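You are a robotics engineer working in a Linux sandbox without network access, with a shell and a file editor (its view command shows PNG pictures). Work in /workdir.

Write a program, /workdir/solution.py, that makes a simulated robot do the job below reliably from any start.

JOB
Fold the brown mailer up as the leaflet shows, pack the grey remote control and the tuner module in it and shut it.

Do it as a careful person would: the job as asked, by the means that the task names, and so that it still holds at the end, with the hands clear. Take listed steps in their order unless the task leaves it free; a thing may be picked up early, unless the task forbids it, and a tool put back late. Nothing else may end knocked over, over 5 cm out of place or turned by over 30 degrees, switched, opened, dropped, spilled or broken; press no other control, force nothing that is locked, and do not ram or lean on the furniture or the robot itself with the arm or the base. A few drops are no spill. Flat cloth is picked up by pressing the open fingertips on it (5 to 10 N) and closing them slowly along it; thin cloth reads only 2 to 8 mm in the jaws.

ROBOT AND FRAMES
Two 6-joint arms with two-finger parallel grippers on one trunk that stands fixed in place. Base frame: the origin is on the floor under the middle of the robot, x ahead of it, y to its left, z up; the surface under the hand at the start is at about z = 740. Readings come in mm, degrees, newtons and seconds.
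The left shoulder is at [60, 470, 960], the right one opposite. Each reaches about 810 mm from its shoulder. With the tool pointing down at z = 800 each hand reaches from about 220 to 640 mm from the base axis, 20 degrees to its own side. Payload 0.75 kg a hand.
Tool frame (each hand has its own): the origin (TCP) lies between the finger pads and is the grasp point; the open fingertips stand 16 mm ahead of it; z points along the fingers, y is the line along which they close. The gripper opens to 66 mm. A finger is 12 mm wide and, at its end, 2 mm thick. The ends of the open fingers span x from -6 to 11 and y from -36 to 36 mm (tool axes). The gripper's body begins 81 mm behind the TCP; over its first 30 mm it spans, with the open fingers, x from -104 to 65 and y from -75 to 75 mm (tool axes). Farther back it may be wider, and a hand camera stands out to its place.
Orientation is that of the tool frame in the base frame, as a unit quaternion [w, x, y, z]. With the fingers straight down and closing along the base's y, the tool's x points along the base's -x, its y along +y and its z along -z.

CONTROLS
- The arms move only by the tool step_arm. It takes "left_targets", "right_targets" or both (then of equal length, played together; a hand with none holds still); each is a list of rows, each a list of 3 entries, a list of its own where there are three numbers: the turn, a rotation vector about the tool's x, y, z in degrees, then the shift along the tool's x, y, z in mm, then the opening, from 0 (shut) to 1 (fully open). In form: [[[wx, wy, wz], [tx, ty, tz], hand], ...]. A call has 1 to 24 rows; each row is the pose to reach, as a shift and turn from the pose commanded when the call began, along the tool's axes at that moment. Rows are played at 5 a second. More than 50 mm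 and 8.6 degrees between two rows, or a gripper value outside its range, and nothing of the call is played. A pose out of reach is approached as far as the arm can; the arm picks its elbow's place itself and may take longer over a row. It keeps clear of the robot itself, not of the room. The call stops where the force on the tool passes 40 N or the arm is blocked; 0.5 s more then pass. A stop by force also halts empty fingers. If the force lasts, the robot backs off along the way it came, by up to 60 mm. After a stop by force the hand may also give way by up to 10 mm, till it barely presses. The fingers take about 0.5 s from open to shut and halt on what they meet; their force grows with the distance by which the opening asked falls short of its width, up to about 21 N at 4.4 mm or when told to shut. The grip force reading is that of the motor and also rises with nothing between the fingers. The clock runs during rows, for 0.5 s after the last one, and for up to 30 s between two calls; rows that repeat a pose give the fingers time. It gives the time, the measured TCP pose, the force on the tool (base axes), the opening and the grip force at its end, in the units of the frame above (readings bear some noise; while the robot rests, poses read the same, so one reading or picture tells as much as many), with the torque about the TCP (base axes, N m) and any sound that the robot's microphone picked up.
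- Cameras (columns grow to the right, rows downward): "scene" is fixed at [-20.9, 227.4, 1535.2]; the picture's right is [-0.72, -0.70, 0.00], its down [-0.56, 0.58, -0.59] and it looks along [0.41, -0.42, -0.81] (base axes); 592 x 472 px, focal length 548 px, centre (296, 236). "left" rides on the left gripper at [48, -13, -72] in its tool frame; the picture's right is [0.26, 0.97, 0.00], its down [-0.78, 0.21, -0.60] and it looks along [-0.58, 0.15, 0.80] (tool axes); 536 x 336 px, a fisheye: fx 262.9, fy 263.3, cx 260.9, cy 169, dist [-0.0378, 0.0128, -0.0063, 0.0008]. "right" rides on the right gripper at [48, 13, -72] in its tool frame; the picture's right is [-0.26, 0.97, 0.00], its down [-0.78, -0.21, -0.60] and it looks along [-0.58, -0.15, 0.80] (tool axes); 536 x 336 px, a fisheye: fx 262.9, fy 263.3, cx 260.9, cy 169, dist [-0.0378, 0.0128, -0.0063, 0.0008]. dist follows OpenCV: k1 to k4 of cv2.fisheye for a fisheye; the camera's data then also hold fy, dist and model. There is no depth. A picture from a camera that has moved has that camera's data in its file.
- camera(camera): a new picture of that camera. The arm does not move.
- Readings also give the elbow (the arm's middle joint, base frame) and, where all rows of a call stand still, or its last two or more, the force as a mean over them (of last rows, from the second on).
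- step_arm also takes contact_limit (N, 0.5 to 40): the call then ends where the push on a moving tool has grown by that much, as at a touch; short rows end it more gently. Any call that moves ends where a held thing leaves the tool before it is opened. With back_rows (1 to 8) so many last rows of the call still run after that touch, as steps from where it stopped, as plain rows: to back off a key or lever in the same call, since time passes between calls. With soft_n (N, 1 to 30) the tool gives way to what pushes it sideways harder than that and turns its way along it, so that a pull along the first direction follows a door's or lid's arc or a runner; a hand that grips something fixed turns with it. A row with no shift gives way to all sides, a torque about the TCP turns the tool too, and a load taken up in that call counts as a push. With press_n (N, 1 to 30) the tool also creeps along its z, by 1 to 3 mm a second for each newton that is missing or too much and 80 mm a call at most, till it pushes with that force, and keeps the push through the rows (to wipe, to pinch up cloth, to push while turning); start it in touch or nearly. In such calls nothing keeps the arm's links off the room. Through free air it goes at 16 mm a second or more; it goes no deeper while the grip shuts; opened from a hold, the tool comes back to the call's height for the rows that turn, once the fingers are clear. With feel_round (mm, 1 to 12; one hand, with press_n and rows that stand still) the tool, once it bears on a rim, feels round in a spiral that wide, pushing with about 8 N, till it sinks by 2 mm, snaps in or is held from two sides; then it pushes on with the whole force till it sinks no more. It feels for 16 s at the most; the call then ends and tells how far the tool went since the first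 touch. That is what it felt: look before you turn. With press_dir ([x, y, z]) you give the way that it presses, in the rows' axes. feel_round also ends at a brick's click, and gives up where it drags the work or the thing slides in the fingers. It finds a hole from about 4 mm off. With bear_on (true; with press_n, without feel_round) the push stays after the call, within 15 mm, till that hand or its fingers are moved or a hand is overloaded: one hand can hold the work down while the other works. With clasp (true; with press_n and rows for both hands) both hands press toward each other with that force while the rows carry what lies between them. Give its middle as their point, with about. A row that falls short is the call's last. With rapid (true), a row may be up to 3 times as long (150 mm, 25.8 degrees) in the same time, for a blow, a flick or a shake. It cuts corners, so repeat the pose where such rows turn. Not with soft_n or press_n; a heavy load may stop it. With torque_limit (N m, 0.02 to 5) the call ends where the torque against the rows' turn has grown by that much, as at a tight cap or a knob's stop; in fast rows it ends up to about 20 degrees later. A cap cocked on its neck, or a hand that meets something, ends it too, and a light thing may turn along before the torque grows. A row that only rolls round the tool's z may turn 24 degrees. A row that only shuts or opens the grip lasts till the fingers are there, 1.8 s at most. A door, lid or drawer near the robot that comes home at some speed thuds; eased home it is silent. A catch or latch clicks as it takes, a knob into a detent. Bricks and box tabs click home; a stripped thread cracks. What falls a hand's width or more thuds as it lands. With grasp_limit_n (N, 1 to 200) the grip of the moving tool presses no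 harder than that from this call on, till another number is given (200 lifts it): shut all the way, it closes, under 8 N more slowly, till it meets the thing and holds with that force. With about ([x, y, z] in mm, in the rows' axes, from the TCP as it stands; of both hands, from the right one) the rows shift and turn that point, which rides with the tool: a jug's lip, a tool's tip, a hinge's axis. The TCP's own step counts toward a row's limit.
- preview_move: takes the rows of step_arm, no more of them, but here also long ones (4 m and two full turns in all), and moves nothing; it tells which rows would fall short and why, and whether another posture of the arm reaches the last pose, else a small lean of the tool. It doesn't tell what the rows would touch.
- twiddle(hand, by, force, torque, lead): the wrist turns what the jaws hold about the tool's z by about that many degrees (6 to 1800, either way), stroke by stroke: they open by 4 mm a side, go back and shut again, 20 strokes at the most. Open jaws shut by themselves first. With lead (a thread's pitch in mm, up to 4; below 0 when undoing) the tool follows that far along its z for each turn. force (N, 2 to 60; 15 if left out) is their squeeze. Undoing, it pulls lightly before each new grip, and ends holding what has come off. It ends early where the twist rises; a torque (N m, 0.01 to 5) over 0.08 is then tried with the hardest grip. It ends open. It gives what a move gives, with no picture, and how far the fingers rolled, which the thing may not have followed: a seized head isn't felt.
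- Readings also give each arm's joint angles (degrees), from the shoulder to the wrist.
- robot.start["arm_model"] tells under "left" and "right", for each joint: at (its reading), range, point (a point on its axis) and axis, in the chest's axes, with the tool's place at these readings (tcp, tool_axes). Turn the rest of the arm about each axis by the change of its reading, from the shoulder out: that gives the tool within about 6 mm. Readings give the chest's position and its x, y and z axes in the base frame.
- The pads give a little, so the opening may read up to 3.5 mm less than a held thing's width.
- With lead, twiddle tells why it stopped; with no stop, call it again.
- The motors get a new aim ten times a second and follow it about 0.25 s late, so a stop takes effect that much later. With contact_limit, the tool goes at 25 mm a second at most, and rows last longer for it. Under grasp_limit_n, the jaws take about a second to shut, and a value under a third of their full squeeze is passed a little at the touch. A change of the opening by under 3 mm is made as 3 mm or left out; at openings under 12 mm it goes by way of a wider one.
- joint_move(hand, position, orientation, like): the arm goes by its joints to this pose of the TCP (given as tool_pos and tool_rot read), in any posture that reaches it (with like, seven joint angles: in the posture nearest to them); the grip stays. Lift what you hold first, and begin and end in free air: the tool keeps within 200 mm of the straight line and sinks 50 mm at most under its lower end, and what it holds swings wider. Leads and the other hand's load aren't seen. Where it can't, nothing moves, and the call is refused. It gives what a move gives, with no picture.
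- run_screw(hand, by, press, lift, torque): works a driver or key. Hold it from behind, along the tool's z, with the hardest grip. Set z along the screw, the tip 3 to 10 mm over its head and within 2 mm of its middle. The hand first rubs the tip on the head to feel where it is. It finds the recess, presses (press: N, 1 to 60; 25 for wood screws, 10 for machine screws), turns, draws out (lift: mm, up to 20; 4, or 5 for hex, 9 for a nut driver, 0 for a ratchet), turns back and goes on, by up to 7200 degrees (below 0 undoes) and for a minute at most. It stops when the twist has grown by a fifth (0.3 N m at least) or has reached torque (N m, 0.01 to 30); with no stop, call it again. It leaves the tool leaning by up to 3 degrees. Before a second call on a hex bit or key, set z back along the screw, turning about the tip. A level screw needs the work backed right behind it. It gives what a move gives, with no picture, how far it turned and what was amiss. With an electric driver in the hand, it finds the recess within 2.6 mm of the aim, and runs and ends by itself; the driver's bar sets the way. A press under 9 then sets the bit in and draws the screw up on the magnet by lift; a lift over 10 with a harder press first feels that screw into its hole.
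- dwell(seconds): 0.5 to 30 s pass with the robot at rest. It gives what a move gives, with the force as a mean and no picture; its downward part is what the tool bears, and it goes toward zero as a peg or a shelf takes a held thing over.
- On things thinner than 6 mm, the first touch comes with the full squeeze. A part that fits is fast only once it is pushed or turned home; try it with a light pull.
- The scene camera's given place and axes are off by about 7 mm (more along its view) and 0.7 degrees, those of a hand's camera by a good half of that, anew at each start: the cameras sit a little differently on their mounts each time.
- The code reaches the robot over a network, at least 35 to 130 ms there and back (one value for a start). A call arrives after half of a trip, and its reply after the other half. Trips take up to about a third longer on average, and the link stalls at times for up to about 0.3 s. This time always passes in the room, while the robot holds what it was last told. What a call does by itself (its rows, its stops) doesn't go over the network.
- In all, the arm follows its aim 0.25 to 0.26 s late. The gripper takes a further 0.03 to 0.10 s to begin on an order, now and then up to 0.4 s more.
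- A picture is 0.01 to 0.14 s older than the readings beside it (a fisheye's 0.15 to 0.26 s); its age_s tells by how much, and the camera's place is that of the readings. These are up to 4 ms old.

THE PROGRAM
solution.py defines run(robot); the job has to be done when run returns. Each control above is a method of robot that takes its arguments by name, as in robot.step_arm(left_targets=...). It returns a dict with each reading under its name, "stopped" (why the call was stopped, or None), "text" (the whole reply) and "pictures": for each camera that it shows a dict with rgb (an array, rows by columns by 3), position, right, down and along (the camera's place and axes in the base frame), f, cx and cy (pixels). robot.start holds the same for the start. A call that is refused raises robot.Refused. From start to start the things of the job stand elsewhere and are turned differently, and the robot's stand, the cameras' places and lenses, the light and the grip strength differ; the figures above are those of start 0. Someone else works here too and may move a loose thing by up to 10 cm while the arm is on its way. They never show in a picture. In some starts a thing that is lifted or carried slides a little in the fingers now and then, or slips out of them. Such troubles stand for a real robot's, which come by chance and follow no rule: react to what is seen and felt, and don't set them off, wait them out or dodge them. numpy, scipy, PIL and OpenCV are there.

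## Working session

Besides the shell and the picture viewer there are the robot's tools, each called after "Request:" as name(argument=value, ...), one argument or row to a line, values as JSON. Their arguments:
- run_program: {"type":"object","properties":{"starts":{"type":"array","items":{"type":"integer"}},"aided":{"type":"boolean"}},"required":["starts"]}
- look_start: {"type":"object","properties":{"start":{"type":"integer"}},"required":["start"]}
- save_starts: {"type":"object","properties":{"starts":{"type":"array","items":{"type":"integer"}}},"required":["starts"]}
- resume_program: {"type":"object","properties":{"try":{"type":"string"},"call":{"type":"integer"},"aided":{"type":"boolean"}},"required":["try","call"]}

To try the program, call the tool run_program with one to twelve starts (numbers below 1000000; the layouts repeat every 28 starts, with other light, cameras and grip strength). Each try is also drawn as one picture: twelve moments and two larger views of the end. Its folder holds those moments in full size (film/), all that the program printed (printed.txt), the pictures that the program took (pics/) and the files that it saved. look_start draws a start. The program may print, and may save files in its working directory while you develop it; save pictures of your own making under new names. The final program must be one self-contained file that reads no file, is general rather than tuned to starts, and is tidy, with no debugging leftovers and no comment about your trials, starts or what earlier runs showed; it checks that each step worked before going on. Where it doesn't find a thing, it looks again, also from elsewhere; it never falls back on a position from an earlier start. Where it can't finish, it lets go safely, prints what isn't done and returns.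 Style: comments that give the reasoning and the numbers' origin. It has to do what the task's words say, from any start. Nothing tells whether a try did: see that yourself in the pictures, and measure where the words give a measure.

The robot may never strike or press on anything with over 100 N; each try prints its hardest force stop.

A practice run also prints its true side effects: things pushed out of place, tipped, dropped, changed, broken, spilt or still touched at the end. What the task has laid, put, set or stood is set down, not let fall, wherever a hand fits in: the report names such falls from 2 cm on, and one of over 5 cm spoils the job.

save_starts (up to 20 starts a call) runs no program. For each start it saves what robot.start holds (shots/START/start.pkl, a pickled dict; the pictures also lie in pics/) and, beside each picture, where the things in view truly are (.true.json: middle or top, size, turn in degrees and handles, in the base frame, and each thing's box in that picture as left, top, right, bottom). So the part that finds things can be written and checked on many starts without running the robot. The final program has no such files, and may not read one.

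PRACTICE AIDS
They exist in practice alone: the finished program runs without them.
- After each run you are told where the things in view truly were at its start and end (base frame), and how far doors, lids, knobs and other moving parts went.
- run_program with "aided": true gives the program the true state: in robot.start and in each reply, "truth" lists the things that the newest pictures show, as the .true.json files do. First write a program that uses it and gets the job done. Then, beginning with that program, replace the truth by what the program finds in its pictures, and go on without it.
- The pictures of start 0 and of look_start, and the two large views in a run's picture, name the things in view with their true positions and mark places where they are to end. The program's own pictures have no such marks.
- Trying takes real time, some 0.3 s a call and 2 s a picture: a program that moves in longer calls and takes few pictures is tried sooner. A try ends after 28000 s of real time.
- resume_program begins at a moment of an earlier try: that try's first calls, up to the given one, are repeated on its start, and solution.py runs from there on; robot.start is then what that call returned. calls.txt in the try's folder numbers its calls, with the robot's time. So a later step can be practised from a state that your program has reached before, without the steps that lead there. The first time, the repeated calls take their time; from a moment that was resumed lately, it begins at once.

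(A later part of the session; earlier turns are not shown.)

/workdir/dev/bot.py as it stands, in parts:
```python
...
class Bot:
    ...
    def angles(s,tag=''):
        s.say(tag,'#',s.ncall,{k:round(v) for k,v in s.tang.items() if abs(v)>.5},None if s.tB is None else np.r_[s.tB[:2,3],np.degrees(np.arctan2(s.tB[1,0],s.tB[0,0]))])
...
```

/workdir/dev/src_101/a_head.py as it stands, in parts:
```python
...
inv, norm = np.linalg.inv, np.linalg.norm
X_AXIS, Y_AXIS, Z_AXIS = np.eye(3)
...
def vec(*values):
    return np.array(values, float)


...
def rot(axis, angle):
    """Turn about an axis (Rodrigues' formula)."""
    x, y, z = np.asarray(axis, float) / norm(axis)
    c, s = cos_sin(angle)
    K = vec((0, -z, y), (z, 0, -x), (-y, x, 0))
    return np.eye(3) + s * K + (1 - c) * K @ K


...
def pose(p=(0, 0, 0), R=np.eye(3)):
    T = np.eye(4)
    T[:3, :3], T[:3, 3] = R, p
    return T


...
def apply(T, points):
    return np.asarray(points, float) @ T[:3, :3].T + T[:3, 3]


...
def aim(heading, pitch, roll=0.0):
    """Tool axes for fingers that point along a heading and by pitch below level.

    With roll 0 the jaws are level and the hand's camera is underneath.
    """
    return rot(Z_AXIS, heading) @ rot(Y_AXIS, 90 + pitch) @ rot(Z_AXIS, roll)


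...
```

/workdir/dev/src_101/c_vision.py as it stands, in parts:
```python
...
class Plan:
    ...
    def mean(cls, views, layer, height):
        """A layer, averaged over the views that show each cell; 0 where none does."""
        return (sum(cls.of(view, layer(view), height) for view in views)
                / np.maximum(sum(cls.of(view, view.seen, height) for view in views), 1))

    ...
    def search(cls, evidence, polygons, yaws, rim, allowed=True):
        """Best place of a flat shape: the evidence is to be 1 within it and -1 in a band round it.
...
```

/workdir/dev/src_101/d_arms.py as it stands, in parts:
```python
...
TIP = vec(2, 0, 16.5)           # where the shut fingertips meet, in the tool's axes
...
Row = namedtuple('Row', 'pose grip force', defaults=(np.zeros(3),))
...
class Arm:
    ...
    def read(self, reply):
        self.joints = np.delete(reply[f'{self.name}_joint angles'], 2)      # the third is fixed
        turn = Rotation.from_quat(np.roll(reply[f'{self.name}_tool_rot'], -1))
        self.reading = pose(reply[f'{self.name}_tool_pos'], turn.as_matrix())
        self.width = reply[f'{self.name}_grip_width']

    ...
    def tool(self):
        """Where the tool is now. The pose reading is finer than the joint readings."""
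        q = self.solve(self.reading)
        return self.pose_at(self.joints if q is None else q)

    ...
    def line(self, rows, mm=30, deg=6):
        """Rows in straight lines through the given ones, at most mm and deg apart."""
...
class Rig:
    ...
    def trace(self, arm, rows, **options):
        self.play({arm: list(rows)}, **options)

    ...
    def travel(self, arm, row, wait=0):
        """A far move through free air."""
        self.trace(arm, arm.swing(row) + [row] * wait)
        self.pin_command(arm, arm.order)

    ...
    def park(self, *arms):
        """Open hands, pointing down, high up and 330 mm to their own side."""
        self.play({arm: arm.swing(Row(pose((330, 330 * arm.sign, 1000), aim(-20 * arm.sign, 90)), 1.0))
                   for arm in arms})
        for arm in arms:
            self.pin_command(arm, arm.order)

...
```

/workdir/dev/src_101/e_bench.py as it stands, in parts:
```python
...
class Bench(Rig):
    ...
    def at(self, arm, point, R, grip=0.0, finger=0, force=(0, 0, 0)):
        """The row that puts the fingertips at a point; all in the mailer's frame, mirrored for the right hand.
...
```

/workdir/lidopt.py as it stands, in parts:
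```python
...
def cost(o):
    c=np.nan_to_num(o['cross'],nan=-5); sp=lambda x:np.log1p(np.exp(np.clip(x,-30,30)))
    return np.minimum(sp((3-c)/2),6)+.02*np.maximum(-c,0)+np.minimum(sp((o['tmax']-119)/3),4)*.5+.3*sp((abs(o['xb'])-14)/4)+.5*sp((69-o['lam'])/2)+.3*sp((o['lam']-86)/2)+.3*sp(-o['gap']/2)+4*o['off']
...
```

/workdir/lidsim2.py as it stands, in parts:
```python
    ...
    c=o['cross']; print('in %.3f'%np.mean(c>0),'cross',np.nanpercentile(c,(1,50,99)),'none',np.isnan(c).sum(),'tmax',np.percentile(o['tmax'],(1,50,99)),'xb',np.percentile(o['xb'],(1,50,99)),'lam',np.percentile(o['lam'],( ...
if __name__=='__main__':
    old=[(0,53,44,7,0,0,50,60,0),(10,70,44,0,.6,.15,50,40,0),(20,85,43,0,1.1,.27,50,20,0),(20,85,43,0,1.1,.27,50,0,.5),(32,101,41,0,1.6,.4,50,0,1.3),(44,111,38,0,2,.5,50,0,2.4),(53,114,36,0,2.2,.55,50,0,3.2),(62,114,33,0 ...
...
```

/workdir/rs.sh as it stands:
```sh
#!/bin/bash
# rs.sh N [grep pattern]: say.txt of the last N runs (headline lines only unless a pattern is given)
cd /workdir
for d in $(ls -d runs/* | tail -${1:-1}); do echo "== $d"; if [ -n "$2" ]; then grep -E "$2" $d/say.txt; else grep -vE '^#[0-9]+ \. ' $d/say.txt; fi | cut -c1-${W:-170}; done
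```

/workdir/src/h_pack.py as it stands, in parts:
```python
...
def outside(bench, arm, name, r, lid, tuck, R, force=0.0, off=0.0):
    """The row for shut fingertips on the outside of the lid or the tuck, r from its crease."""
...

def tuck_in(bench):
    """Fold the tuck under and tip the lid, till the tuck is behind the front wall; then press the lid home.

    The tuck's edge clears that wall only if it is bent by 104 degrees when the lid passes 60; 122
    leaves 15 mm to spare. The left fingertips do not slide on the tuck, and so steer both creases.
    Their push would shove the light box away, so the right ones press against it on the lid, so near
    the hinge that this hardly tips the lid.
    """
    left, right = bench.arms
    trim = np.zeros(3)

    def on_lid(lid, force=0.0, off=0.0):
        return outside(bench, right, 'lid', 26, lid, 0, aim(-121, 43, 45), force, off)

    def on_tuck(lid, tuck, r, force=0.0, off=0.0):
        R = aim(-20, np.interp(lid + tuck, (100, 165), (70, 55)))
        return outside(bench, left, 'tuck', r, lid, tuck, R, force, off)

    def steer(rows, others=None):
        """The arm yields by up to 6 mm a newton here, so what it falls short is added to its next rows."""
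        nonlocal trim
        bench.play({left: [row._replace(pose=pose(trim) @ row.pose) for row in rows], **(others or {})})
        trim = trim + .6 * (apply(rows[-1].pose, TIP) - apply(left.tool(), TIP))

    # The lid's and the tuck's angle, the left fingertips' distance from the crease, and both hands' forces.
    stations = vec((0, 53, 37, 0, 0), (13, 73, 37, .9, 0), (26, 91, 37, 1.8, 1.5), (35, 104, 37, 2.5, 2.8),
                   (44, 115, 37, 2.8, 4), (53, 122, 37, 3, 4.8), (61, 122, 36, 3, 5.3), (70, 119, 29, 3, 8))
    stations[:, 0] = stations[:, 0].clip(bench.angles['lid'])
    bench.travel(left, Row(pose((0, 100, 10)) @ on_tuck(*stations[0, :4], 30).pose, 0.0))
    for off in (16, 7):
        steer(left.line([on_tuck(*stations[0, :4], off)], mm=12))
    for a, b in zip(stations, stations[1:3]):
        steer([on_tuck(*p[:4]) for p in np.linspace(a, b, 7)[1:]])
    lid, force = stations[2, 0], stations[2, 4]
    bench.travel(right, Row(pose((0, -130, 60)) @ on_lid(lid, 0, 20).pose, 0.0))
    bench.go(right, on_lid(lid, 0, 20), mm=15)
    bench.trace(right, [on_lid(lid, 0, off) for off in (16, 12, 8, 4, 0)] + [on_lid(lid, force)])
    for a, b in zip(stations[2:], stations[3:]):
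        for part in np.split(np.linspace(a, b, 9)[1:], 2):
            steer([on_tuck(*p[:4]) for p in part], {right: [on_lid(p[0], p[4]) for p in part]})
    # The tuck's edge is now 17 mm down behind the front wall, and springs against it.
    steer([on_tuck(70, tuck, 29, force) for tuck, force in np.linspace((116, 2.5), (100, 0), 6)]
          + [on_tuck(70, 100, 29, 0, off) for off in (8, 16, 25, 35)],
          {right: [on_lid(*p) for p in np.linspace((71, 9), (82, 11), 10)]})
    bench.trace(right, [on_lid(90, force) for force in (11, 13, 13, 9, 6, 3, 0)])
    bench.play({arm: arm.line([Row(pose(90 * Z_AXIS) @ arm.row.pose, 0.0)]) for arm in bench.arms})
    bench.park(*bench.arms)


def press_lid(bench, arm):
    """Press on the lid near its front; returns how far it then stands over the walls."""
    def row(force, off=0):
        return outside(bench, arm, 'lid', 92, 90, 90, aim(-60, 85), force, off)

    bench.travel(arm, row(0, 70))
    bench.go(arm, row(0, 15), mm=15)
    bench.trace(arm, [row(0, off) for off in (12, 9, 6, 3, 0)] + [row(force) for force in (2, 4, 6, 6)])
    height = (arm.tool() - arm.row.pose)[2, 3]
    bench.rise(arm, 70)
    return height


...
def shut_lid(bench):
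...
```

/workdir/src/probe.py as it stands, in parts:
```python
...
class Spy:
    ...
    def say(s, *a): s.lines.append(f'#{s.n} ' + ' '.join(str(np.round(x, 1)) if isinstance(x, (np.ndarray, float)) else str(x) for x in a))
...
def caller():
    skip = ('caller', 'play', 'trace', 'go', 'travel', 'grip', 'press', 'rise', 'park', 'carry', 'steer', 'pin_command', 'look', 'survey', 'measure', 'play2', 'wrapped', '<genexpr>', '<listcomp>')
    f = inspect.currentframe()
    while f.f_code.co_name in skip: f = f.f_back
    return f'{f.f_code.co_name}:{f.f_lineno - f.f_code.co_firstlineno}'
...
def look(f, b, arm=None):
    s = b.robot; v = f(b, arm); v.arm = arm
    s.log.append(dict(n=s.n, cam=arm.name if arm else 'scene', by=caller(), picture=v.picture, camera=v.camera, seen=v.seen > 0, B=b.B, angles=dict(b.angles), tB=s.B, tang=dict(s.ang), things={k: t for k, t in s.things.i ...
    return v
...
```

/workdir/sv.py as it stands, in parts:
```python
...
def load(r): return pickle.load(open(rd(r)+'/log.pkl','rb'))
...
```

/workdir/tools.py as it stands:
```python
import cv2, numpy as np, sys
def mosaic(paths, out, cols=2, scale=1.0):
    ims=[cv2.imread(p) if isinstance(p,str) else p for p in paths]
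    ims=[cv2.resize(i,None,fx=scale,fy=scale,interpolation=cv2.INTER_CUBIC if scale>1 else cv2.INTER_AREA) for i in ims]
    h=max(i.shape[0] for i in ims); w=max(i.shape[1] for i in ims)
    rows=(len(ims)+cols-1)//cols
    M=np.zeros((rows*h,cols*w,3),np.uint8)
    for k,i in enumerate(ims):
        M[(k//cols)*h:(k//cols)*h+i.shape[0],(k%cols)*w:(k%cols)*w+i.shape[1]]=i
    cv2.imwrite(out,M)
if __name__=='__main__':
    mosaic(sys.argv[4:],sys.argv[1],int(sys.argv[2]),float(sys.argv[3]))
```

View /workdir/v/a.png

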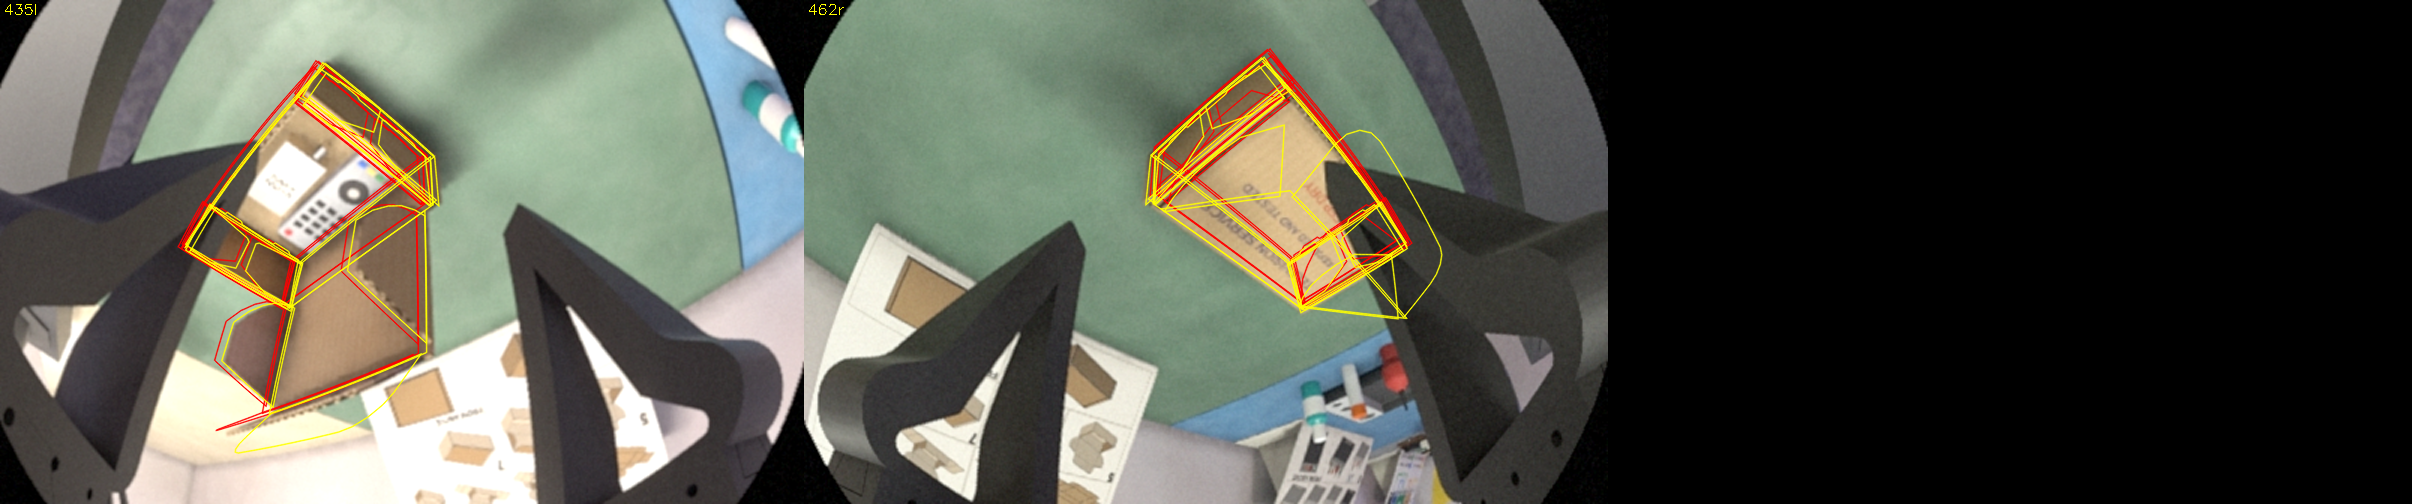

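```bash
cd /workdir; cat > lidsim3.py <<'E'
"""2D quasi-static model of tuck_in with trims; parameters per particle."""
import numpy as np,re
np.set_printoptions(precision=2,suppress=True,linewidth=200)
H=np.array([56.4,62.6]); L=109.6; T=54.8
def dirs(a): return np.stack([-np.sin(a),np.cos(a)],-1),np.stack([-np.cos(a),-np.sin(a)],-1)
def place(lam,tau,r,name):
    d,n=dirs(np.radians(lam))
    if name=='A': return H+r*d,n,d
    e,m=dirs(np.radians(lam+tau)); return H+L*d+r*e,m,e
C=np.array([[5.5,.3],[.3,1.8]]); K=np.linalg.inv(C)
# p: lid,tuck,rB,offB,NB,tB,rA,offA,NA,dlidA,trimA,trimB
def sim(parts,G,e,noise=0,steps=500,seed=0):
    g=np.random.default_rng(seed); kl,kt,mu,mt,cs,W,extra=G.T; N=len(G); k=[kl*57.3,kt*57.3]
    xb=np.zeros(N); xa=xb.copy(); ang=[np.full(N,np.radians(parts[0][0])),np.full(N,np.radians(52.5))]; pl=[a.copy() for a in ang]
    def want(p):
        A,n,_=place(p[0]+p[9],0,p[6],'A'); B,m,d=place(p[0],p[1],p[2],'B'); return [A-p[7]*n,B-p[3]*m],[C@(p[8]*n),C@(p[4]*m-p[5]*d)],n
    trim=[np.zeros((N,2)),np.zeros((N,2))]; w,ff,_=want(parts[0]); last=[w[i]+ff[i]+e[i] for i in(0,1)]; P=[x.copy() for x in last]
    anc=[np.zeros(N),np.zeros(N)]; cross=np.full(N,np.nan); tmax=np.zeros(N); rmax=np.zeros(N); gap=np.full(N,99.); wa=np.zeros(N); out=[]
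    cr=lambda a,b:a[:,0]*b[:,1]-a[:,1]*b[:,0]
    for p in parts[1:]:
        w,ff,nA=want(p); goal=[w[i]+ff[i]+e[i]+trim[i]+g.normal(size=(N,2))*noise*(1,.7) for i in(0,1)]
        for s in range(steps):
            u=min(1,(s+1)/steps*1.25); h=H+np.c_[xb,0*xb]; d,n=dirs(ang[0]); c=h+L*d; d2,n2=dirs(ang[0]+ang[1])
            Ft=0; M=[-k[0]*(ang[0]-pl[0]),-k[1]*(ang[1]-pl[1])]; R=[]; NN=[]
            for i,(o,dd,nn) in enumerate(((h,d,n),(c,d2,n2))):
                v=P[i]-o; r=(v*dd).sum(1); pen=(v*nn).sum(1)
                if i: pen=pen+extra*np.clip((ang[0]+ang[1]-2.2)/.8,0,1)-.4*np.maximum(r-T,0)
                Nn=4*np.maximum(pen,0)*((r>0)&(pen<8)); anc[i]=np.clip(anc[i],r-mu*Nn/3,r+mu*Nn/3); F=Nn[:,None]*nn+(3*(r-anc[i]))[:,None]*dd
                if i: v=v-np.maximum(r-T,0)[:,None]*dd; M[1]=M[1]+cr(v,F); rmax=np.maximum(rmax,r*(Nn>0))
                Ft=Ft+F; M[0]=M[0]+cr(o+v-h,F); R.append(r); NN.append(Nn)
                P[i]=P[i]+.12*((last[i]+u*(goal[i]-last[i])-P[i])@K/cs[:,None]-F)
            x=P[1][:,0]-xb+57; gap=np.minimum(gap,P[1][:,1]+np.where(x>0,.6*x,-x)-66)
            tip=c+T*d2; low=tip[:,1]<63; cross=np.where(np.isnan(cross)&low,tip[:,0]-xb+53.6,np.where(low,cross,np.nan))
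            Nn=4*np.maximum(-53.6+xb-tip[:,0],0)*(low&(cross>0)); wa=np.clip(wa,tip[:,1]-.45*Nn/3,tip[:,1]+.45*Nn/3); F=np.c_[Nn,3*(wa-tip[:,1])]
            M[0]+=cr(tip-h,F); M[1]+=cr(tip-c,F)
            lim=mt*np.maximum(W-Ft[:,1],0)/3; xa=np.clip(xa,xb-lim,xb+lim); xb=xb+.08*(Ft[:,0]+3*(xa-xb))
            ang[0]=np.minimum(ang[0]+.1*M[0]/125**2,1.59); ang[1]=ang[1]+.1*M[1]/50**2
            for i in(0,1): pl[i]=np.maximum(pl[i],.58*(ang[i]-.2094))
            tmax=np.maximum(tmax,np.degrees(ang[1]))
        last=goal; sh=[w[i]+e[i]-P[i] for i in(0,1)]
        out.append(np.c_[np.degrees(ang[0]),np.degrees(ang[1]),xb,-sh[1]-trim[1],-sh[0]-trim[0],R[1],R[0],NN[1],NN[0]])
        trim=[trim[0]+p[10]*(sh[0]@nA)[:,None]*nA,trim[1]+p[11]*sh[1]]
    return dict(tr=np.array(out),gap=gap,cross=cross,tmax=tmax,xb=xb,rmax=rmax,lam=np.degrees(ang[0]))
def split(rows,n):
    rows=np.array(rows,float); out=[rows[:1]]
    for a,b,k in zip(rows,rows[1:],n): x=np.linspace(a,b,k+1)[1:]; x[:,10:]=b[10:]; out.append(x)
    return np.concatenate(out)
def show(parts,o):
    for p,t in zip(parts[1:],o['tr']):
        q=lambda j:'%4.0f[%3.0f %3.0f]'%tuple(np.percentile(t[:,j],(50,2,98)))
        print('%3.0f %3.0f: lid'%(p[0]+p[9],p[1]),q(0),'tuck',q(1),'x',q(2),'rB',q(7),'NB %.1f/%.1f NA %.1f/%.1f'%(np.median(t[:,9]),p[4],np.median(t[:,10]),p[8]))
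def report(o):
    c=o['cross']; r=lambda x,*q:np.nanpercentile(x,q).round(); print('in %.3f'%np.mean(c>0),'cross',r(c,1,50),'none',np.isnan(c).sum(),'tmax',r(o['tmax'],1,50,99),'xb',r(o['xb'],1,50,99),'lam',r(o['lam'],1,50),'rmax',r(o['rmax'],50,99),'gap',r(o['gap'],1,50))
E
cat > lidfit.py <<'E'
from lidsim3 import *
old=split([(0,53,44,7,0,0,50,60,0,0,0,.6),(10,70,44,0,.6,.15,50,40,0,0,0,.6),(20,85,43,0,1.1,.27,50,20,0,0,0,.6),(20,85,43,0,1.1,.27,50,-1.5,.5,0,.6,0),(32,101,41,0,1.6,.4,50,-1.5,1.3,0,.6,.6),(44,111,38,0,2,.5,50,-1.5,2.4,0,.6,.6),(53,114,36,0,2.2,.55,50,-1.5,3.2,0,.6,.6),(62,114,33,0,2.4,.6,50,-1.5,3.7,0,.6,.6)],(1,1,1,2,2,2,2))
new=split([(0,53,37,7,0,0,26,60,0,0,0,.6),(13,73,37,0,.9,0,26,40,0,0,0,.6),(26,91,37,0,1.8,0,26,20,0,0,0,.6),(26,91,37,0,1.8,0,26,0,1.5,0,0,0),(35,104,37,0,2.5,0,26,0,2.8,0,0,.6),(44,115,37,0,2.8,0,26,0,4,0,0,.6),(53,122,37,0,3,0,26,0,4.8,0,0,.6),(61,122,36,0,3,0,26,0,5.3,0,0,.6)],(1,1,1,2,2,2,2))
def parse(d,n):
    st={'lid':0,'tuck':52}; rows={}; x0=None; B=None; txt=open(f'runs/{d}/say.txt').read().split('\n')
    for l in txt:
        m=re.search(r' B\[\s*(\d+)',l)
        if m: B=int(m[1])
        m=re.search(r'SURVEY shut_lid.* B \[\s*(\d+).*off \[\s*(-?[\d.]+)',l)
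        if m and x0 is None: x0=B=int(m[1])-float(m[2])
        if 'TROUBLE' in l and x0: break
        m=re.match(r'#(\d+) \. tuck_in:\d+ (.) \[(.*?)\] e \[(.*?)\]',l)
        if not m: continue
        for k in st:
            v=re.search(rf' {k}=(\d+)',l)
            if v: st[k]=int(v[1])
        e=list(map(int,m[4].split())); r=rows.setdefault(int(m[1]),np.full(7,np.nan)); r[:3]=st['lid'],st['tuck'],B-x0; r[[3,4] if m[2]=='l' else [5,6]]=e[0],e[2]
    R=list(rows.values()); return np.array(R[3:5]+R[7:])[:n]
runs=[(f'101_start{s}',old) for s in(36,46,48,52,56,57)]+[('096_start30',old),('099_start43',old),('102_start52',new)]
D=[parse(d,len(p)-1) for d,p in runs]; sg=np.array([2,3,2,2.5,2.5,2.5,2.5])
g=np.random.default_rng(0); n=160
gm=np.log([2.5,1.6,.25,.4,1,1.1,3]); gs=np.array([.4,.4,.5,.3,.25,.3,.4]); g0,s0=gm.copy(),gs.copy(); em=np.zeros((len(runs),4)); es=np.full_like(em,2.5)
for it in range(22):
    G=gm+gs*g.normal(size=(n,7)); G[0]=gm; E=em[:,None]+es[:,None]*g.normal(size=(len(runs),n,4)); E[:,0]=em; cost=np.zeros((len(runs),n)); TR={}
    for des in(old,new):
        ix=[i for i,r in enumerate(runs) if r[1] is des]; e=np.concatenate(E[ix]); tr=sim(des,np.tile(np.exp(G),(len(ix),1)),[e[:,:2],e[:,2:]],steps=350)['tr']
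        for j,i in enumerate(ix): TR[i]=t=tr[:,j*n:(j+1)*n,:7]; z=((t-D[i][:,None])/sg)**2; cost[i]=np.nansum(4*np.log1p(z/4),(0,2))+((E[i]/3)**2).sum(1)
    el=np.argsort(cost.sum(0)+(((G-g0)/s0)**2).sum(1))[:24]; gm=G[el].mean(0); gs=.6*gs+.4*G[el].std(0)
    for i in range(len(runs)): el=np.argsort(cost[i])[:24]; em[i]=E[i][el].mean(0); es[i]=.6*es[i]+.4*E[i][el].std(0)
    if it%7==0: print(it,np.exp(gm),cost[:,0].round())
print(em.round(1))
for i in(3,8): print(np.c_[D[i],TR[i][:,0]].round())
E
time python3 lidfit.py
```

```text
0 [1.87 1.41 0.24 0.38 0.84 1.14 3.05] [108. 132. 248. 266.  94.  85. 102. 104. 150.]
7 [1.9  1.5  0.11 0.35 0.75 1.2  2.37] [ 60.  62. 130. 122.  51.  48.  50.  82. 149.]
14 [1.84 1.48 0.07 0.28 0.82 1.06 2.8 ] [ 61.  57.  69.  91.  52.  47.  50.  81. 120.]
21 [1.94 1.48 0.06 0.28 0.84 0.97 2.92] [ 60.  53.  62.  90.  50.  46.  49.  79. 108.]
[[ 1.5  0.1 -0.4  0.9]
 [ 0.9  1.1 -2.4  1.1]
 [-1.9  1.9 -4.6 -0.8]
 [-4.   5.  -4.8  0.6]
 [ 2.5  1.3 -0.6  0.6]
 [ 3.8 -0.1  1.5  0.8]
 [ 1.4  0.2 -1.8  0.5]
 [ 3.5 -0.3  2.7  1.7]
 [ 1.4 -0.5  2.   7.3]]
[[ 12.  67.   0.   1.  -1.  nan  nan   9.  72.  -0.   2.  -0.   1.   0.]
 [ 19.  88.   0.   7.   0.  nan  nan  17.  87.   0.   2.  -0.   1.   0.]
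 [ 19.  86.  -1.  nan  nan   1.  -3.  21.  82.  -1.   2.  -1.   2.   0.]
 [ 29.  86.  -1.   5.   2.  -2.  -5.  30.  85.  -1.   3.  -0.  -1.  -0.]
 [ 38.  93.  -1.   3.   4.  -5.  -5.  37.  91.  -1.   2.   0.  -4.  -1.]
 [ 45.  93.   4.   1.   3.  -7.  -5.  43.  96.   1.   3.   1.  -5.  -2.]
 [ 52.  91.  13.   4.   3.  -6.  -3.  49.  99.   4.   3.   1.  -6.  -2.]
 [ 56.  89.  13.   4.   3.  -5.  -2.  55.  95.   8.   4.   1.  -7.  -3.]
 [ 60.  86.  15.   4.   3.  -5.  -1.  61.  87.  12.   6.   1.  -9.  -4.]
 [ 64.  84.  15.   4.   3.  -4.   0.  65.  78.  16.   9.   2. -10.  -5.]
 [ 70.  80.  15.   4.   3.  -4.  -2.  69.  73.  18.  10.   2. -10.  -6.]]
[[ 15.  68.   0.   1.  -1.  nan  nan   9.  70.  -0.   2.  -0.   1.   0.]
 [ 29.  85.  -2.   2.   2.  nan  nan  18.  92.   0.   3.  -1.   1.   0.]
 [ 29.  85.  -2.  nan  nan  -4.  -4.  22.  88.  -2.   2.  -1.  -1.  -0.]
 [ 36.  88.  -2.   2.   4.  -4.  -5.  29.  92.  -2.   3.  -1.  -2.  -1.]
 [ 43.  98.  -2.   0.   4.  -5.  -4.  35.  99.  -2.   2.  -0.  -3.  -1.]
 [ 49. 103.   1.  -3.   4.  -4.  -4.  40. 107.  -2.   1.  -0.  -3.  -1.]
 [ 42. 119.   1.   1.   2.  -2.   0.  43. 118.  -2.   1.  -0.  -2.  -1.]
 [ 40. 128.  -1.   7.   2.  -1.   2.  44. 126.  -2.   4.  -0.  -1.  -1.]
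 [ 40. 128.  -1.  11.   4.  -1.   3.  45. 130.  -2.   6.   0.   1.  -1.]
 [ 46. 128.  -4.  12.   3.   1.   1.  47. 130.  -4.   7.   0.   1.  -1.]
 [ 49. 128.  -4.  13.   5.   1.   1.  49. 131.  -6.   8.   1.   2.  -2.]]
real	1m2.937s
user	1m2.923s
sys	0m0.076s
```

```bash
cd /workdir; cat > lidopt3.py <<'E'
from lidsim3 import *
import sys
def world(N,seed,s=1):
    g=np.random.default_rng(seed); rn=lambda *sh:np.clip(g.normal(size=(N,*sh)),-2.4,2.4)
    G=np.c_[2*np.exp(.18*rn()),1.5*np.exp(.15*rn()),g.uniform(.02,.3,N),g.uniform(.22,.4,N),.87*np.exp(.12*rn()),np.exp(.1*rn()),np.full(N,3.)]
    return G,[rn(2)*(3*s,2.3*s),rn(2)*(3*s,2.3*s)]
def design(rA=38,rB=40,l1=24,t1=92,l2=28,t2=110,l3=42,t3=119,t4=119,r4=35,fB=1.,fA=1.,tA=.6,tB=.6,lE=77,zE=72):
    def row(l,t,r,offA=0,ta=tA,tb=tB,dl=0,offB=0,load=1):
        NB=1.5*max(t-53,0)/r if t<112 else 1.5*(.42*t+12)/r; NA=max(2*min(l+dl,.42*(l+dl)+7)-NB*(r+L*np.cos(np.radians(t))),0)/rA
        return (l,t,r,offB,NB*fB*.85*load,0,rA,offA,NA*fA*.85*(offA==0),dl,ta,tb)
    rE=62.6+L*np.cos(np.radians(70))-zE
    rows=[row(0,53,rB,60,0,offB=7),row(l1*.55,72,rB,40,0),row(l1,t1,rB,20,0),row(l1,t1,rB,0,tA,0),row(l2,t2,rB),row(l3,t3,rB),row(57,t4,(rB+r4)/2),row(63,t4,r4),row(70,t4-6,rE)]
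    a=list(row(70,t4-12,rE,dl=lE-70,ta=0,tb=0,load=.8)); a[8]+=1; b=list(row(70,100,rE,dl=lE-67,ta=0,tb=0,offB=30,load=0)); b[8]=5; c=list(b); c[9]=20; c[8]=9
    return split(rows+[a,b,c],(1,1,1,2,2,2,1,1,1,1,1))
def run(N=400,s=1.15,sh=False,**k):
    G,e=world(N,1,s); p=design(**k); o=sim(p,G,e,noise=1.2,steps=400)
    if sh: show(p,o)
    print(k,end=' '); report(o); return o
if __name__=='__main__':
    run(sh=True)
    for k,vs in dict(rA=(30,48,60),rB=(34,46),l1=(18,30),l2=(22,36),t2=(102,118),t3=(114,124),t4=(114,124),fA=(.5,1.5),fB=(.7,1.3),tA=(0,.3,.9),tB=(.3,.9),lE=(72,82)).items():
        for v in vs: run(**{k:v})
E
time python3 lidopt3.py
```

```text
 13  72: lid   11[  9  14] tuck   74[ 71  79] x   -0[ -0  -0] rB   42[ 33  50] NB 0.7/0.6 NA 0.0/0.0
 24  92: lid   22[ 17  27] tuck   94[ 88 100] x    0[ -0   1] rB   45[ 35  56] NB 1.3/1.2 NA 0.0/0.0
 24  92: lid   24[ 19  29] tuck   91[ 84  98] x    0[ -1   5] rB   44[ 33  54] NB 1.3/1.2 NA 0.2/0.0
 26 101: lid   27[ 21  34] tuck   97[ 87 106] x    1[ -1   8] rB   42[ 29  51] NB 1.6/1.5 NA 0.7/0.4
 28 110: lid   29[ 22  39] tuck  106[ 91 118] x    1[ -0  11] rB   40[ 26  51] NB 2.0/1.8 NA 1.2/0.7
 35 114: lid   35[ 27  46] tuck  113[ 94 126] x    1[ -2  12] rB   41[ 25  53] NB 2.0/1.9 NA 1.9/1.3
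 42 119: lid   42[ 32  56] tuck  118[ 91 134] x    1[ -2  15] rB   42[ 22  55] NB 2.0/2.0 NA 2.7/1.8
 50 119: lid   48[ 38  65] tuck  120[ 78 135] x    1[ -4  18] rB   41[ 17  55] NB 2.0/2.0 NA 3.2/2.0
 57 119: lid   56[ 46  71] tuck  120[ 67 137] x    1[ -4  23] rB   40[ 15  55] NB 2.0/2.1 NA 3.8/2.3
 63 119: lid   62[ 53  76] tuck  119[ 62 138] x    1[ -4  26] rB   37[ 16  50] NB 2.1/2.3 NA 4.3/2.6
 70 113: lid   68[ 58  80] tuck  116[ 58 136] x    1[ -4  26] rB   31[ 15  46] NB 2.2/2.7 NA 4.7/2.7
 77 107: lid   76[ 66  85] tuck  102[ 53 126] x    1[ -4  26] rB   18[  0  35] NB 1.9/2.0 NA 4.8/3.0
 80 100: lid   88[ 74  91] tuck   91[ 53 101] x    1[ -7  26] rB  -10[-23  42] NB 0.0/0.0 NA 3.8/5.0
 90 100: lid   91[ 91  91] tuck   88[ 53  89] x    1[ -7  26] rB  -17[-23  28] NB 0.0/0.0 NA 9.9/9.0
{} in 0.922 cross [-28.  14.] none 3 tmax [ 93. 121. 141.] xb [-8.  1. 28.] lam [85. 91.] rmax [46. 61.] gap [1. 8.]
{'rA': 30} in 0.858 cross [-21.  14.] none 36 tmax [ 99. 123. 142.] xb [-29.   0.  22.] lam [22. 91.] rmax [ 47. 119.] gap [1. 9.]
{'rA': 48} in 0.863 cross [-33.  13.] none 0 tmax [ 91. 120. 138.] xb [-4.  2. 33.] lam [91. 91.] rmax [46. 59.] gap [0. 8.]
{'rA': 60} in 0.762 cross [-32.  11.] none 0 tmax [ 91. 117. 136.] xb [-1.  6. 36.] lam [91. 91.] rmax [46. 58.] gap [1. 9.]
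{'rB': 34} in 0.865 cross [-39.  14.] none 5 tmax [ 90. 121. 142.] xb [-28.   1.  31.] lam [53. 91.] rmax [39. 55.] gap [0. 8.]
{'rB': 46} in 0.950 cross [-13.  15.] none 5 tmax [101. 122. 140.] xb [-29.   1.  26.] lam [48. 91.] rmax [54. 72.] gap [1. 8.]
{'l1': 18} in 0.890 cross [-32.  14.] none 3 tmax [ 90. 121. 140.] xb [-10.   1.  30.] lam [88. 91.] rmax [44. 60.] gap [0. 9.]
{'l1': 30} in 0.897 cross [-35.  14.] none 4 tmax [ 94. 121. 141.] xb [-23.   1.  29.] lam [63. 91.] rmax [53. 69.] gap [1. 9.]
{'l2': 22} in 0.855 cross [-33.  13.] none 8 tmax [ 91. 120. 141.] xb [-33.   2.  32.] lam [30. 91.] rmax [ 47. 105.] gap [1. 8.]
{'l2': 36} in 0.938 cross [-22.  15.] none 2 tmax [ 99. 122. 141.] xb [-8.  0. 29.] lam [88. 91.] rmax [47. 60.] gap [1. 8.]
{'t2': 102} in 0.922 cross [-25.  14.] none 3 tmax [ 92. 122. 141.] xb [-8.  1. 30.] lam [90. 91.] rmax [46. 60.] gap [1. 8.]
{'t2': 118} in 0.943 cross [-23.  15.] none 4 tmax [100. 122. 141.] xb [-19.   1.  27.] lam [82. 91.] rmax [47. 66.] gap [1. 8.]
{'t3': 114} in 0.910 cross [-27.  14.] none 3 tmax [ 92. 120. 140.] xb [-9.  1. 30.] lam [88. 91.] rmax [46. 62.] gap [1. 8.]
{'t3': 124} in 0.932 cross [-26.  15.] none 5 tmax [ 94. 125. 144.] xb [-28.   1.  28.] lam [58. 91.] rmax [46. 63.] gap [1. 8.]
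{'t4': 114} in 0.870 cross [-29.  10.] none 3 tmax [ 93. 119. 137.] xb [-9.  1. 27.] lam [78. 91.] rmax [46. 61.] gap [1. 8.]
{'t4': 124} in 0.940 cross [-25.  19.] none 3 tmax [ 93. 125. 148.] xb [-9.  1. 30.] lam [87. 91.] rmax [46. 60.] gap [1. 9.]
{'fA': 0.5} in 0.897 cross [-24.  13.] none 4 tmax [ 93. 121. 138.] xb [-10.   1.  29.] lam [91. 91.] rmax [47. 63.] gap [1. 8.]
{'fA': 1.5} in 0.932 cross [-31.  16.] none 3 tmax [ 92. 122. 144.] xb [-23.   1.  28.] lam [66. 91.] rmax [46. 60.] gap [1. 9.]
{'fB': 0.7} in 0.905 cross [-26.  14.] none 3 tmax [ 93. 121. 140.] xb [-8.  1. 30.] lam [84. 91.] rmax [47. 61.] gap [1. 9.]
{'fB': 1.3} in 0.930 cross [-30.  15.] none 3 tmax [ 93. 122. 142.] xb [-9.  1. 28.] lam [86. 91.] rmax [46. 60.] gap [1. 8.]
{'tA': 0} in 0.920 cross [-23.  13.] none 4 tmax [ 96. 121. 134.] xb [-25.   1.  28.] lam [61. 91.] rmax [47. 60.] gap [1. 8.]
{'tA': 0.3} in 0.922 cross [-25.  14.] none 3 tmax [ 94. 121. 138.] xb [-7.  1. 29.] lam [89. 91.] rmax [47. 60.] gap [1. 8.]
{'tA': 0.9} in 0.915 cross [-30.  15.] none 3 tmax [ 92. 122. 142.] xb [-9.  1. 29.] lam [89. 91.] rmax [46. 60.] gap [1. 8.]
{'tB': 0.3} in 0.915 cross [-28.  15.] none 3 tmax [ 92. 122. 141.] xb [-9.  1. 30.] lam [88. 91.] rmax [46. 60.] gap [1. 9.]
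{'tB': 0.9} in 0.925 cross [-28.  14.] none 3 tmax [ 93. 121. 140.] xb [-8.  1. 27.] lam [83. 91.] rmax [47. 61.] gap [1. 8.]
{'lE': 72} in 0.920 cross [-28.  14.] none 3 tmax [ 93. 121. 141.] xb [-24.   0.  28.] lam [66. 91.] rmax [46. 61.] gap [1. 9.]
{'lE': 82} in 0.922 cross [-28.  14.] none 3 tmax [ 93. 121. 141.] xb [-8.  1. 28.] lam [87. 91.] rmax [46. 61.] gap [1. 8.]
real	0m41.895s
user	0m41.918s
sys	0m0.056s
```

```bash
cd /workdir; python3 - <<'E'
s=open('src/h_pack.py').read()
a=s.index('def tuck_in(bench):'); b=s.index('def press_lid(')
new='''def tuck_in(bench):
    """Fold the tuck under and tip the lid, till the tuck is behind the front wall; then press the lid home.

    The tuck's edge clears that wall only if it is bent by 104 degrees when the lid passes 60; 121
    leaves 15 mm to spare. The left fingertips bend the tuck and the right ones tip the lid, at the
    height where their pushes cancel, since the light box would slide away from either one alone.
    """
    left, right = bench.arms
    trims = dict.fromkeys(bench.arms, np.zeros(3))

    def on_lid(lid, force=0.0, off=0.0):
        return outside(bench, right, 'lid', 38, lid, 0, aim(-121, 43, 45), force, off)

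    def on_tuck(lid, tuck, r, force=0.0, off=0.0):
        R = aim(-20, np.interp(lid + tuck, (100, 165), (70, 55)))
        return outside(bench, left, 'tuck', r, lid, tuck, R, force, off)

    def play(paths, lid):
        """The arms yield by up to 6 mm a newton here, so what one falls short is added to its next rows."""
        bench.play({arm: [row._replace(pose=pose(trims[arm]) @ row.pose) for row in paths[arm]] for arm in paths})
        across = bench.B[:3, :3] @ rot(Y_AXIS, -lid) @ X_AXIS
        for arm, rows in paths.items():
            short = apply(rows[-1].pose, TIP) - apply(arm.tool(), TIP)
            # Along the lid, the right hand would only drag the box.
            trims[arm] = trims[arm] + .5 * (short if arm is left else across * (across @ short))

    # The lid's and the tuck's angle, the left fingertips' distance from the crease, and both hands' forces.
    stations = vec((0, 53, 42, 0, 0), (13, 72, 42, .6, 0), (24, 92, 42, 1.2, 0), (34, 112, 42, 1.8, 1.3),
                   (44, 120, 42, 1.9, 2.2), (57, 121, 39, 2.1, 2.8), (70, 115, 29, 2.6, 3.3))
    stations[:, 0] = stations[:, 0].clip(bench.angles['lid'])
    bench.travel(left, Row(pose((0, 100, 10)) @ on_tuck(*stations[0, :4], 30).pose, 0.0))
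    for off in (16, 7):
        play({left: left.line([on_tuck(*stations[0, :4], off)], mm=12)}, 0)
    for a, b in zip(stations, stations[1:3]):
        play({left: [on_tuck(*p[:4]) for p in np.linspace(a, b, 7)[1:]]}, 0)
    lid = stations[2, 0]
    bench.travel(right, Row(pose((0, -130, 60)) @ on_lid(lid, 0, 20).pose, 0.0))
    for off in (20, 8, 0):
        play({right: right.line([on_lid(lid, 0, off)], mm=12)}, lid)
    for a, b in zip(stations[2:], stations[3:]):
        PEEK(bench)
        for part in np.split(np.linspace(a, b, 9)[1:], 2):
            play({left: [on_tuck(*p[:4]) for p in part], right: [on_lid(p[0], p[4]) for p in part]}, part[-1, 0])
    # The left fingertips, now just over the front wall, stay till the tuck's edge is well down behind it.
    play({left: [on_tuck(70, 108, 29, 2)], right: [on_lid(lid, 4.5) for lid in (72, 74, 76, 78)]}, 78)
    play({left: [on_tuck(70, 100, 29, 0, off) for off in (0, 8, 16, 25, 35)],
          right: [on_lid(lid, 5) for lid in (79, 80, 82, 84, 86)]}, 86)
    bench.trace(right, [on_lid(90, force) for force in (7, 9, 11, 11, 7, 3, 0)])
    bench.play({arm: arm.line([Row(pose(90 * Z_AXIS) @ arm.row.pose, 0.0)]) for arm in bench.arms})
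    bench.park(*bench.arms)


'''
s=s[:a]+new+s[b:]
open('src/h_pack.py','w').write(s)
E
cat > src/extra.py <<'E'
STRICT = True
def PEEK(b):
    for a in (b.left, b.right, None): b.look(a); b.robot.log[-1]['hands'] = [x.tool() for x in b.arms]
_check = check_lid
def check_lid(b):
    for sight in ((0,170,120,-90,55,0),(-60,170,110,-70,55,0),(40,170,110,-100,60,0),(0,150,100,-90,60,90),(0,150,100,-90,60,-70)):
        with suppress(Trouble): b.travel(b.right, b.at(b.right, sight[:3], aim(*sight[3:]), 1.0), wait=1); b.look(b.right)
    b.park(b.right); b.look(); _check(b)
E
sed -i "s/'steer', //" src/probe.py; ./mk.sh "" 101_start48 crease_left
```

```text
#499 MARK crease_left t 1062.5 real 436 
```

Request:
resume_program(
  try="101_start48",
  call=499,
  aided=true,
)

```text
start 48: the program ran to its end; ended at 1132 s after 51 calls; force stops 0; side effects: none; picture: runs/103_start48/film.png
truly, at the start (base frame, mm): brown mailer middle [378.0, -158.0, 741.0], turned -57.0 degrees; grey remote control middle [566.0, -400.0, 749.0], turned 11.0 degrees; brown mailer inside top [381.0, -156.0, 743.0], turned -57.0 degrees; tuner module middle [533.0, 161.0, 748.0], turned 36.0 degrees; brown mailer left back ear middle [387.0, -15.0, 741.0], turned to 0.0 degrees (shut 90.0, open 0.0); brown mailer left wall top middle [292.0, -26.0, 741.0], turned to 0.0 degrees (shut 90.0, open 0.0); brown mailer left outer wall middle [310.0, -54.0, 741.0], turned to -0.0 degrees (shut 90.0, open 0.0); brown mailer left inner wall middle [274.0, 2.0, 741.0], turned to 0.0 degrees (shut 90.0, open 0.0); brown mailer left lid wing middle [466.0, 24.0, 741.0], turned to 0.0 degrees (shut 90.0, open 0.0); brown mailer back wall middle [451.0, -111.0,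 741.0], turned to -0.0 degrees (shut 90.0, open 0.0); brown mailer left front ear middle [243.0, -109.0, 741.0], turned to -0.0 degrees (shut 90.0, open 0.0); brown mailer lid middle [522.0, -64.0, 741.0], turned to -0.0 degrees (shut 90.0, open 0.0); brown mailer right inner wall middle [482.0, -318.0, 741.0], turned to 0.0 degrees (shut 90.0, open 0.0); brown mailer right wall top middle [464.0, -290.0, 741.0], turned to 0.0 degrees (shut 90.0, open 0.0); brown mailer front wall middle [305.0, -205.0, 741.0], turned to 0.0 degrees (shut 90.0, open 0.0); brown mailer right front ear middle [369.0, -301.0, 741.0], turned to -0.0 degrees (shut 90.0, open 0.0)
truly, at the end (base frame, mm): brown mailer middle [376.0, -37.0, 741.0], turned -91.0 degrees; grey remote control middle [405.0, -31.0, 752.0], turned -1.0 degrees; brown mailer inside top [380.0, -37.0, 743.0], turned -91.0 degrees; tuner module middle [346.0, -32.0, 751.0], turned -1.0 degrees; brown mailer right lid wing middle [372.0, -117.0, 818.0], turned to 93.4 degrees (shut 90.0, open 0.0); brown mailer right wall top middle [374.0, -127.0, 802.0], turned to 91.0 degrees (shut 90.0, open 0.0); brown mailer tuck flap middle [317.0, -35.0, 866.0], turned to 41.5 degrees (shut 90.0, open 0.0); brown mailer right outer wall middle [374.0, -130.0, 772.0], turned to 89.6 degrees (shut 90.0, open 0.0); brown mailer right inner wall middle [374.0, -123.0, 772.0], turned to 88.3 degrees (shut 90.0, open 0.0); brown mailer lid middle [387.0, -37.0, 835.0], turned to 52.1 degrees (shut 90.0, open 0.0); brown mailer front wall middle [320.0, -35.0, 772.0], turned to 91.0 degrees (shut 90.0, open 0.0); air blower middle [450.0, 327.0, 796.0], turned -90.0 degrees; brown mailer left wall top middle [378.0, 54.0, 802.0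], turned to 91.4 degrees (shut 90.0, open 0.0); swab tube middle [525.0, 327.0, 785.0], turned -90.0 degrees; brown mailer left inner wall middle [378.0, 50.0, 772.0], turned to 87.9 degrees (shut 90.0, open 0.0); brown mailer left outer wall middle [379.0, 57.0, 772.0], turned to 89.6 degrees (shut 90.0, open 0.0)
truly, parts that move: brown mailer left back ear turns from 90 (shut) to 0 (open) degrees: 0 at the start, 0 to 159.3 on the way, 89.5 at the end; brown mailer left wall top turns from 90 (shut) to 0 (open) degrees: 0 at the start, 0 to 92.6 on the way, 91.4 at the end; brown mailer left outer wall turns from 90 (shut) to 0 (open) degrees: -0 at the start, -0 to 90.4 on the way, 89.6 at the end; brown mailer left inner wall turns from 90 (shut) to 0 (open) degrees: 0 at the start, 0 to 110.1 on the way, 87.9 at the end; brown mailer left lid wing turns from 90 (shut) to 0 (open) degrees: 0 at the start, 0 to 172 on the way, 93.1 at the end; brown mailer back wall turns from 90 (shut) to 0 (open) degrees: -0 at the start, -0 to 91.3 on the way, 91.2 at the end; brown mailer left front ear turns from 90 (shut) to 0 (open) degrees: -0 at the start, -0 to 161.2 on the way, 89.5 at the end; brown mailer lid turns from 90 (shut) to 0 (open) degrees: -0 at the start, -3.4 to 86.9 on the way, 52.1 at the end
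#550 TROUBLE ['shut_lid:1840', 'check_lid:2047', 'check_lid:1828'] Trouble('the lid did not stay shut')
#550 FAIL ['attempt:1904', '_retreat:2019'] KeyError('strict')
```

```bash
cd /workdir; ./rs.sh 1 "tuck_in|SURVEY|STOP|HEARD" | cut -c1-140 | sed 's/ w 0.0 o [0-9]*//; s/tuck_in://' | head -36; python3 - <<'E'
import pickle
L=pickle.load(open('runs/103_start48/log.pkl','rb')); print([(e['n'],e['cam'][0]) for e in L])
E
M=t C=3 python3 sv.py 103:512,513,514,517,518,519,522,523,524
```

```text
== runs/103_start48
#501 SURVEY shut_lid:5 l True n221 s0.78 e0.14 B [360. -36.  -0.] off [-0.3  1.7  0.8] lfear=82/90 rbear=82/90
#503 . 30 l [ 46.5  98.6 234.9] e [ 0 -1  0] F [-6  7 -2] 
#504 . 32 l [ 39.3  -0.  215. ] e [0 0 2] F [-9 14 -5] 
#505 . 32 l [ 35.3   0.3 199.6] e [ 2  0 -6] F [ 11 -19   2] 
#506 . 34 l [ -0.9  -0.  176.8] e [ 5  0 -2] F [  8 -15   2] lid=13 tuck=71
#507 . 34 l [-24.5  -1.1 148.5] e [6 1 1] F [  5 -11   3] lid=27 tuck=87
#509 . 36 r [ 66.1 129.7 164.8] e [0 1 1] F [-8  3  0] 
#510 . 38 r [ 64.7  -2.9 105.9] e [-1 -2  2] F [-6  6  2] tuck=85
#511 . 38 r [53.6 -3.1 95.4] e [-2 -2 -4] F [10 -8 -4] 
#512 . 38 r [48.3 -2.  93.2] e [-1 -1 -4] F [10 -7 -3] 
#516 . 42 l [-34.4  -1.7 133.3] e [ 4 -1  3] F [  2 -10   3] lid=37 tuck=88 B[364 -39   0]
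#516 . 42 r [42.7 -3.  91.4] e [-4 -2 -4] F [10 -7 -4] 
#517 . 42 l [-36.6  -2.  118.5] e [ 2 -2  3] F [-1 -6  4] lid=45 tuck=94 B[370 -40   0]
#517 . 42 r [41.2 -2.3 90.7] e [-4 -1 -4] F [12 -7 -3] 
#521 . 42 l [-38.4  -1.8 109.4] e [ 2 -3  4] F [-3 -1  6] lid=50 B[373 -40   0]
#521 . 42 r [40.  -1.3 89.3] e [-3  0 -4] F [ 5 -3 -3] 
#522 . 42 l [-40.   -1.5  99.3] e [ 0 -3  4] F [-3 -2  4] lid=56 B[375 -39   0]
#522 . 42 r [38.  -1.4 87.3] e [-2  0 -4] F [12 -7 -1] 
#526 . 42 l [-40.8  -1.5  90.3] e [ 1 -4  5] F [-3 -2  5] lid=59 tuck=98
#526 . 42 r [36.8 -0.8 85.6] e [-1  0 -3] F [10 -5  0] 
#527 . 42 l [-43.5  -0.8  79.6] e [ 1 -4  4] F [-5  0  3] lid=63
#527 . 42 r [32.4  1.2 84.8] e [ 3  3 -2] F [12 -6  0] 
#531 . 42 l [-44.5   0.7  75.3] e [ 4 -2  5] F [-3 -2  3] lid=78 tuck=66 B[379 -40   0]
#531 . 42 r [21.6  2.7 78.3] e [ 0  5 -7] F [10 -4 -2] 
#532 . 42 l [-44.1   0.9  69.3] e [ 9 -2  6] F [-2 -2  4] lid=81 tuck=61 B[381 -39  -1]
#532 . 42 r [19.   2.2 75.9] e [-2  4 -7] F [ 8 -4  1] 
#533 . 44 l [-45.2   6.5  65.3] e [14  5  2] F [ 2 -5  0] lid=85 tuck=54
#533 . 44 r [16.1  3.  72.2] e [-4  5 -8] F [ 4 -1  4] 
#534 . 45 l [-101.4   -2.    67. ] e [ 1  0 -4] F [  2 -10  -5] tuck=48 B[379 -40  -1]
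#534 . 45 r [15.9  3.4 71.3] e [-4  5 -5] F [-2  2 10] 
#535 . 47 r [16.5 -2.2 70.8] e [2 0 3] F [0 0 5] lid=87 tuck=39 B[380 -36  -1]
#536 . 48 l [-101.4   -1.4  156.9] e [ 1  0 -4] F [ 1  0 -6] lid=52 tuck=42 B[376 -37  -1]
#536 . 48 r [ 14.9  -1.7 154.9] e [ 1  0 -3] F [ 0  0 -6] 
#538 . 49 l [-31.5 367.1 242.8] e [ 1  0 -1] F [ 7 -3  0] w 65.7 o 7 
#538 . 49 r [-29.8 294.3 244.4] e [1 0 1] F [ 7 -4  1] w 65.9 o 7 
[(501, 'l'), (513, 'l'), (514, 'r'), (515, 's'), (518, 'l'), (519, 'r'), (520, 's'), (523, 'l'), (524, 'r'), (525, 's'), (528, 'l'), (529, 'r'), (530, 's'), (540, 'r'), (542, 'r'), (544, 'r'), (546, 'r'), (548, 's'), (550, 'r')]
```

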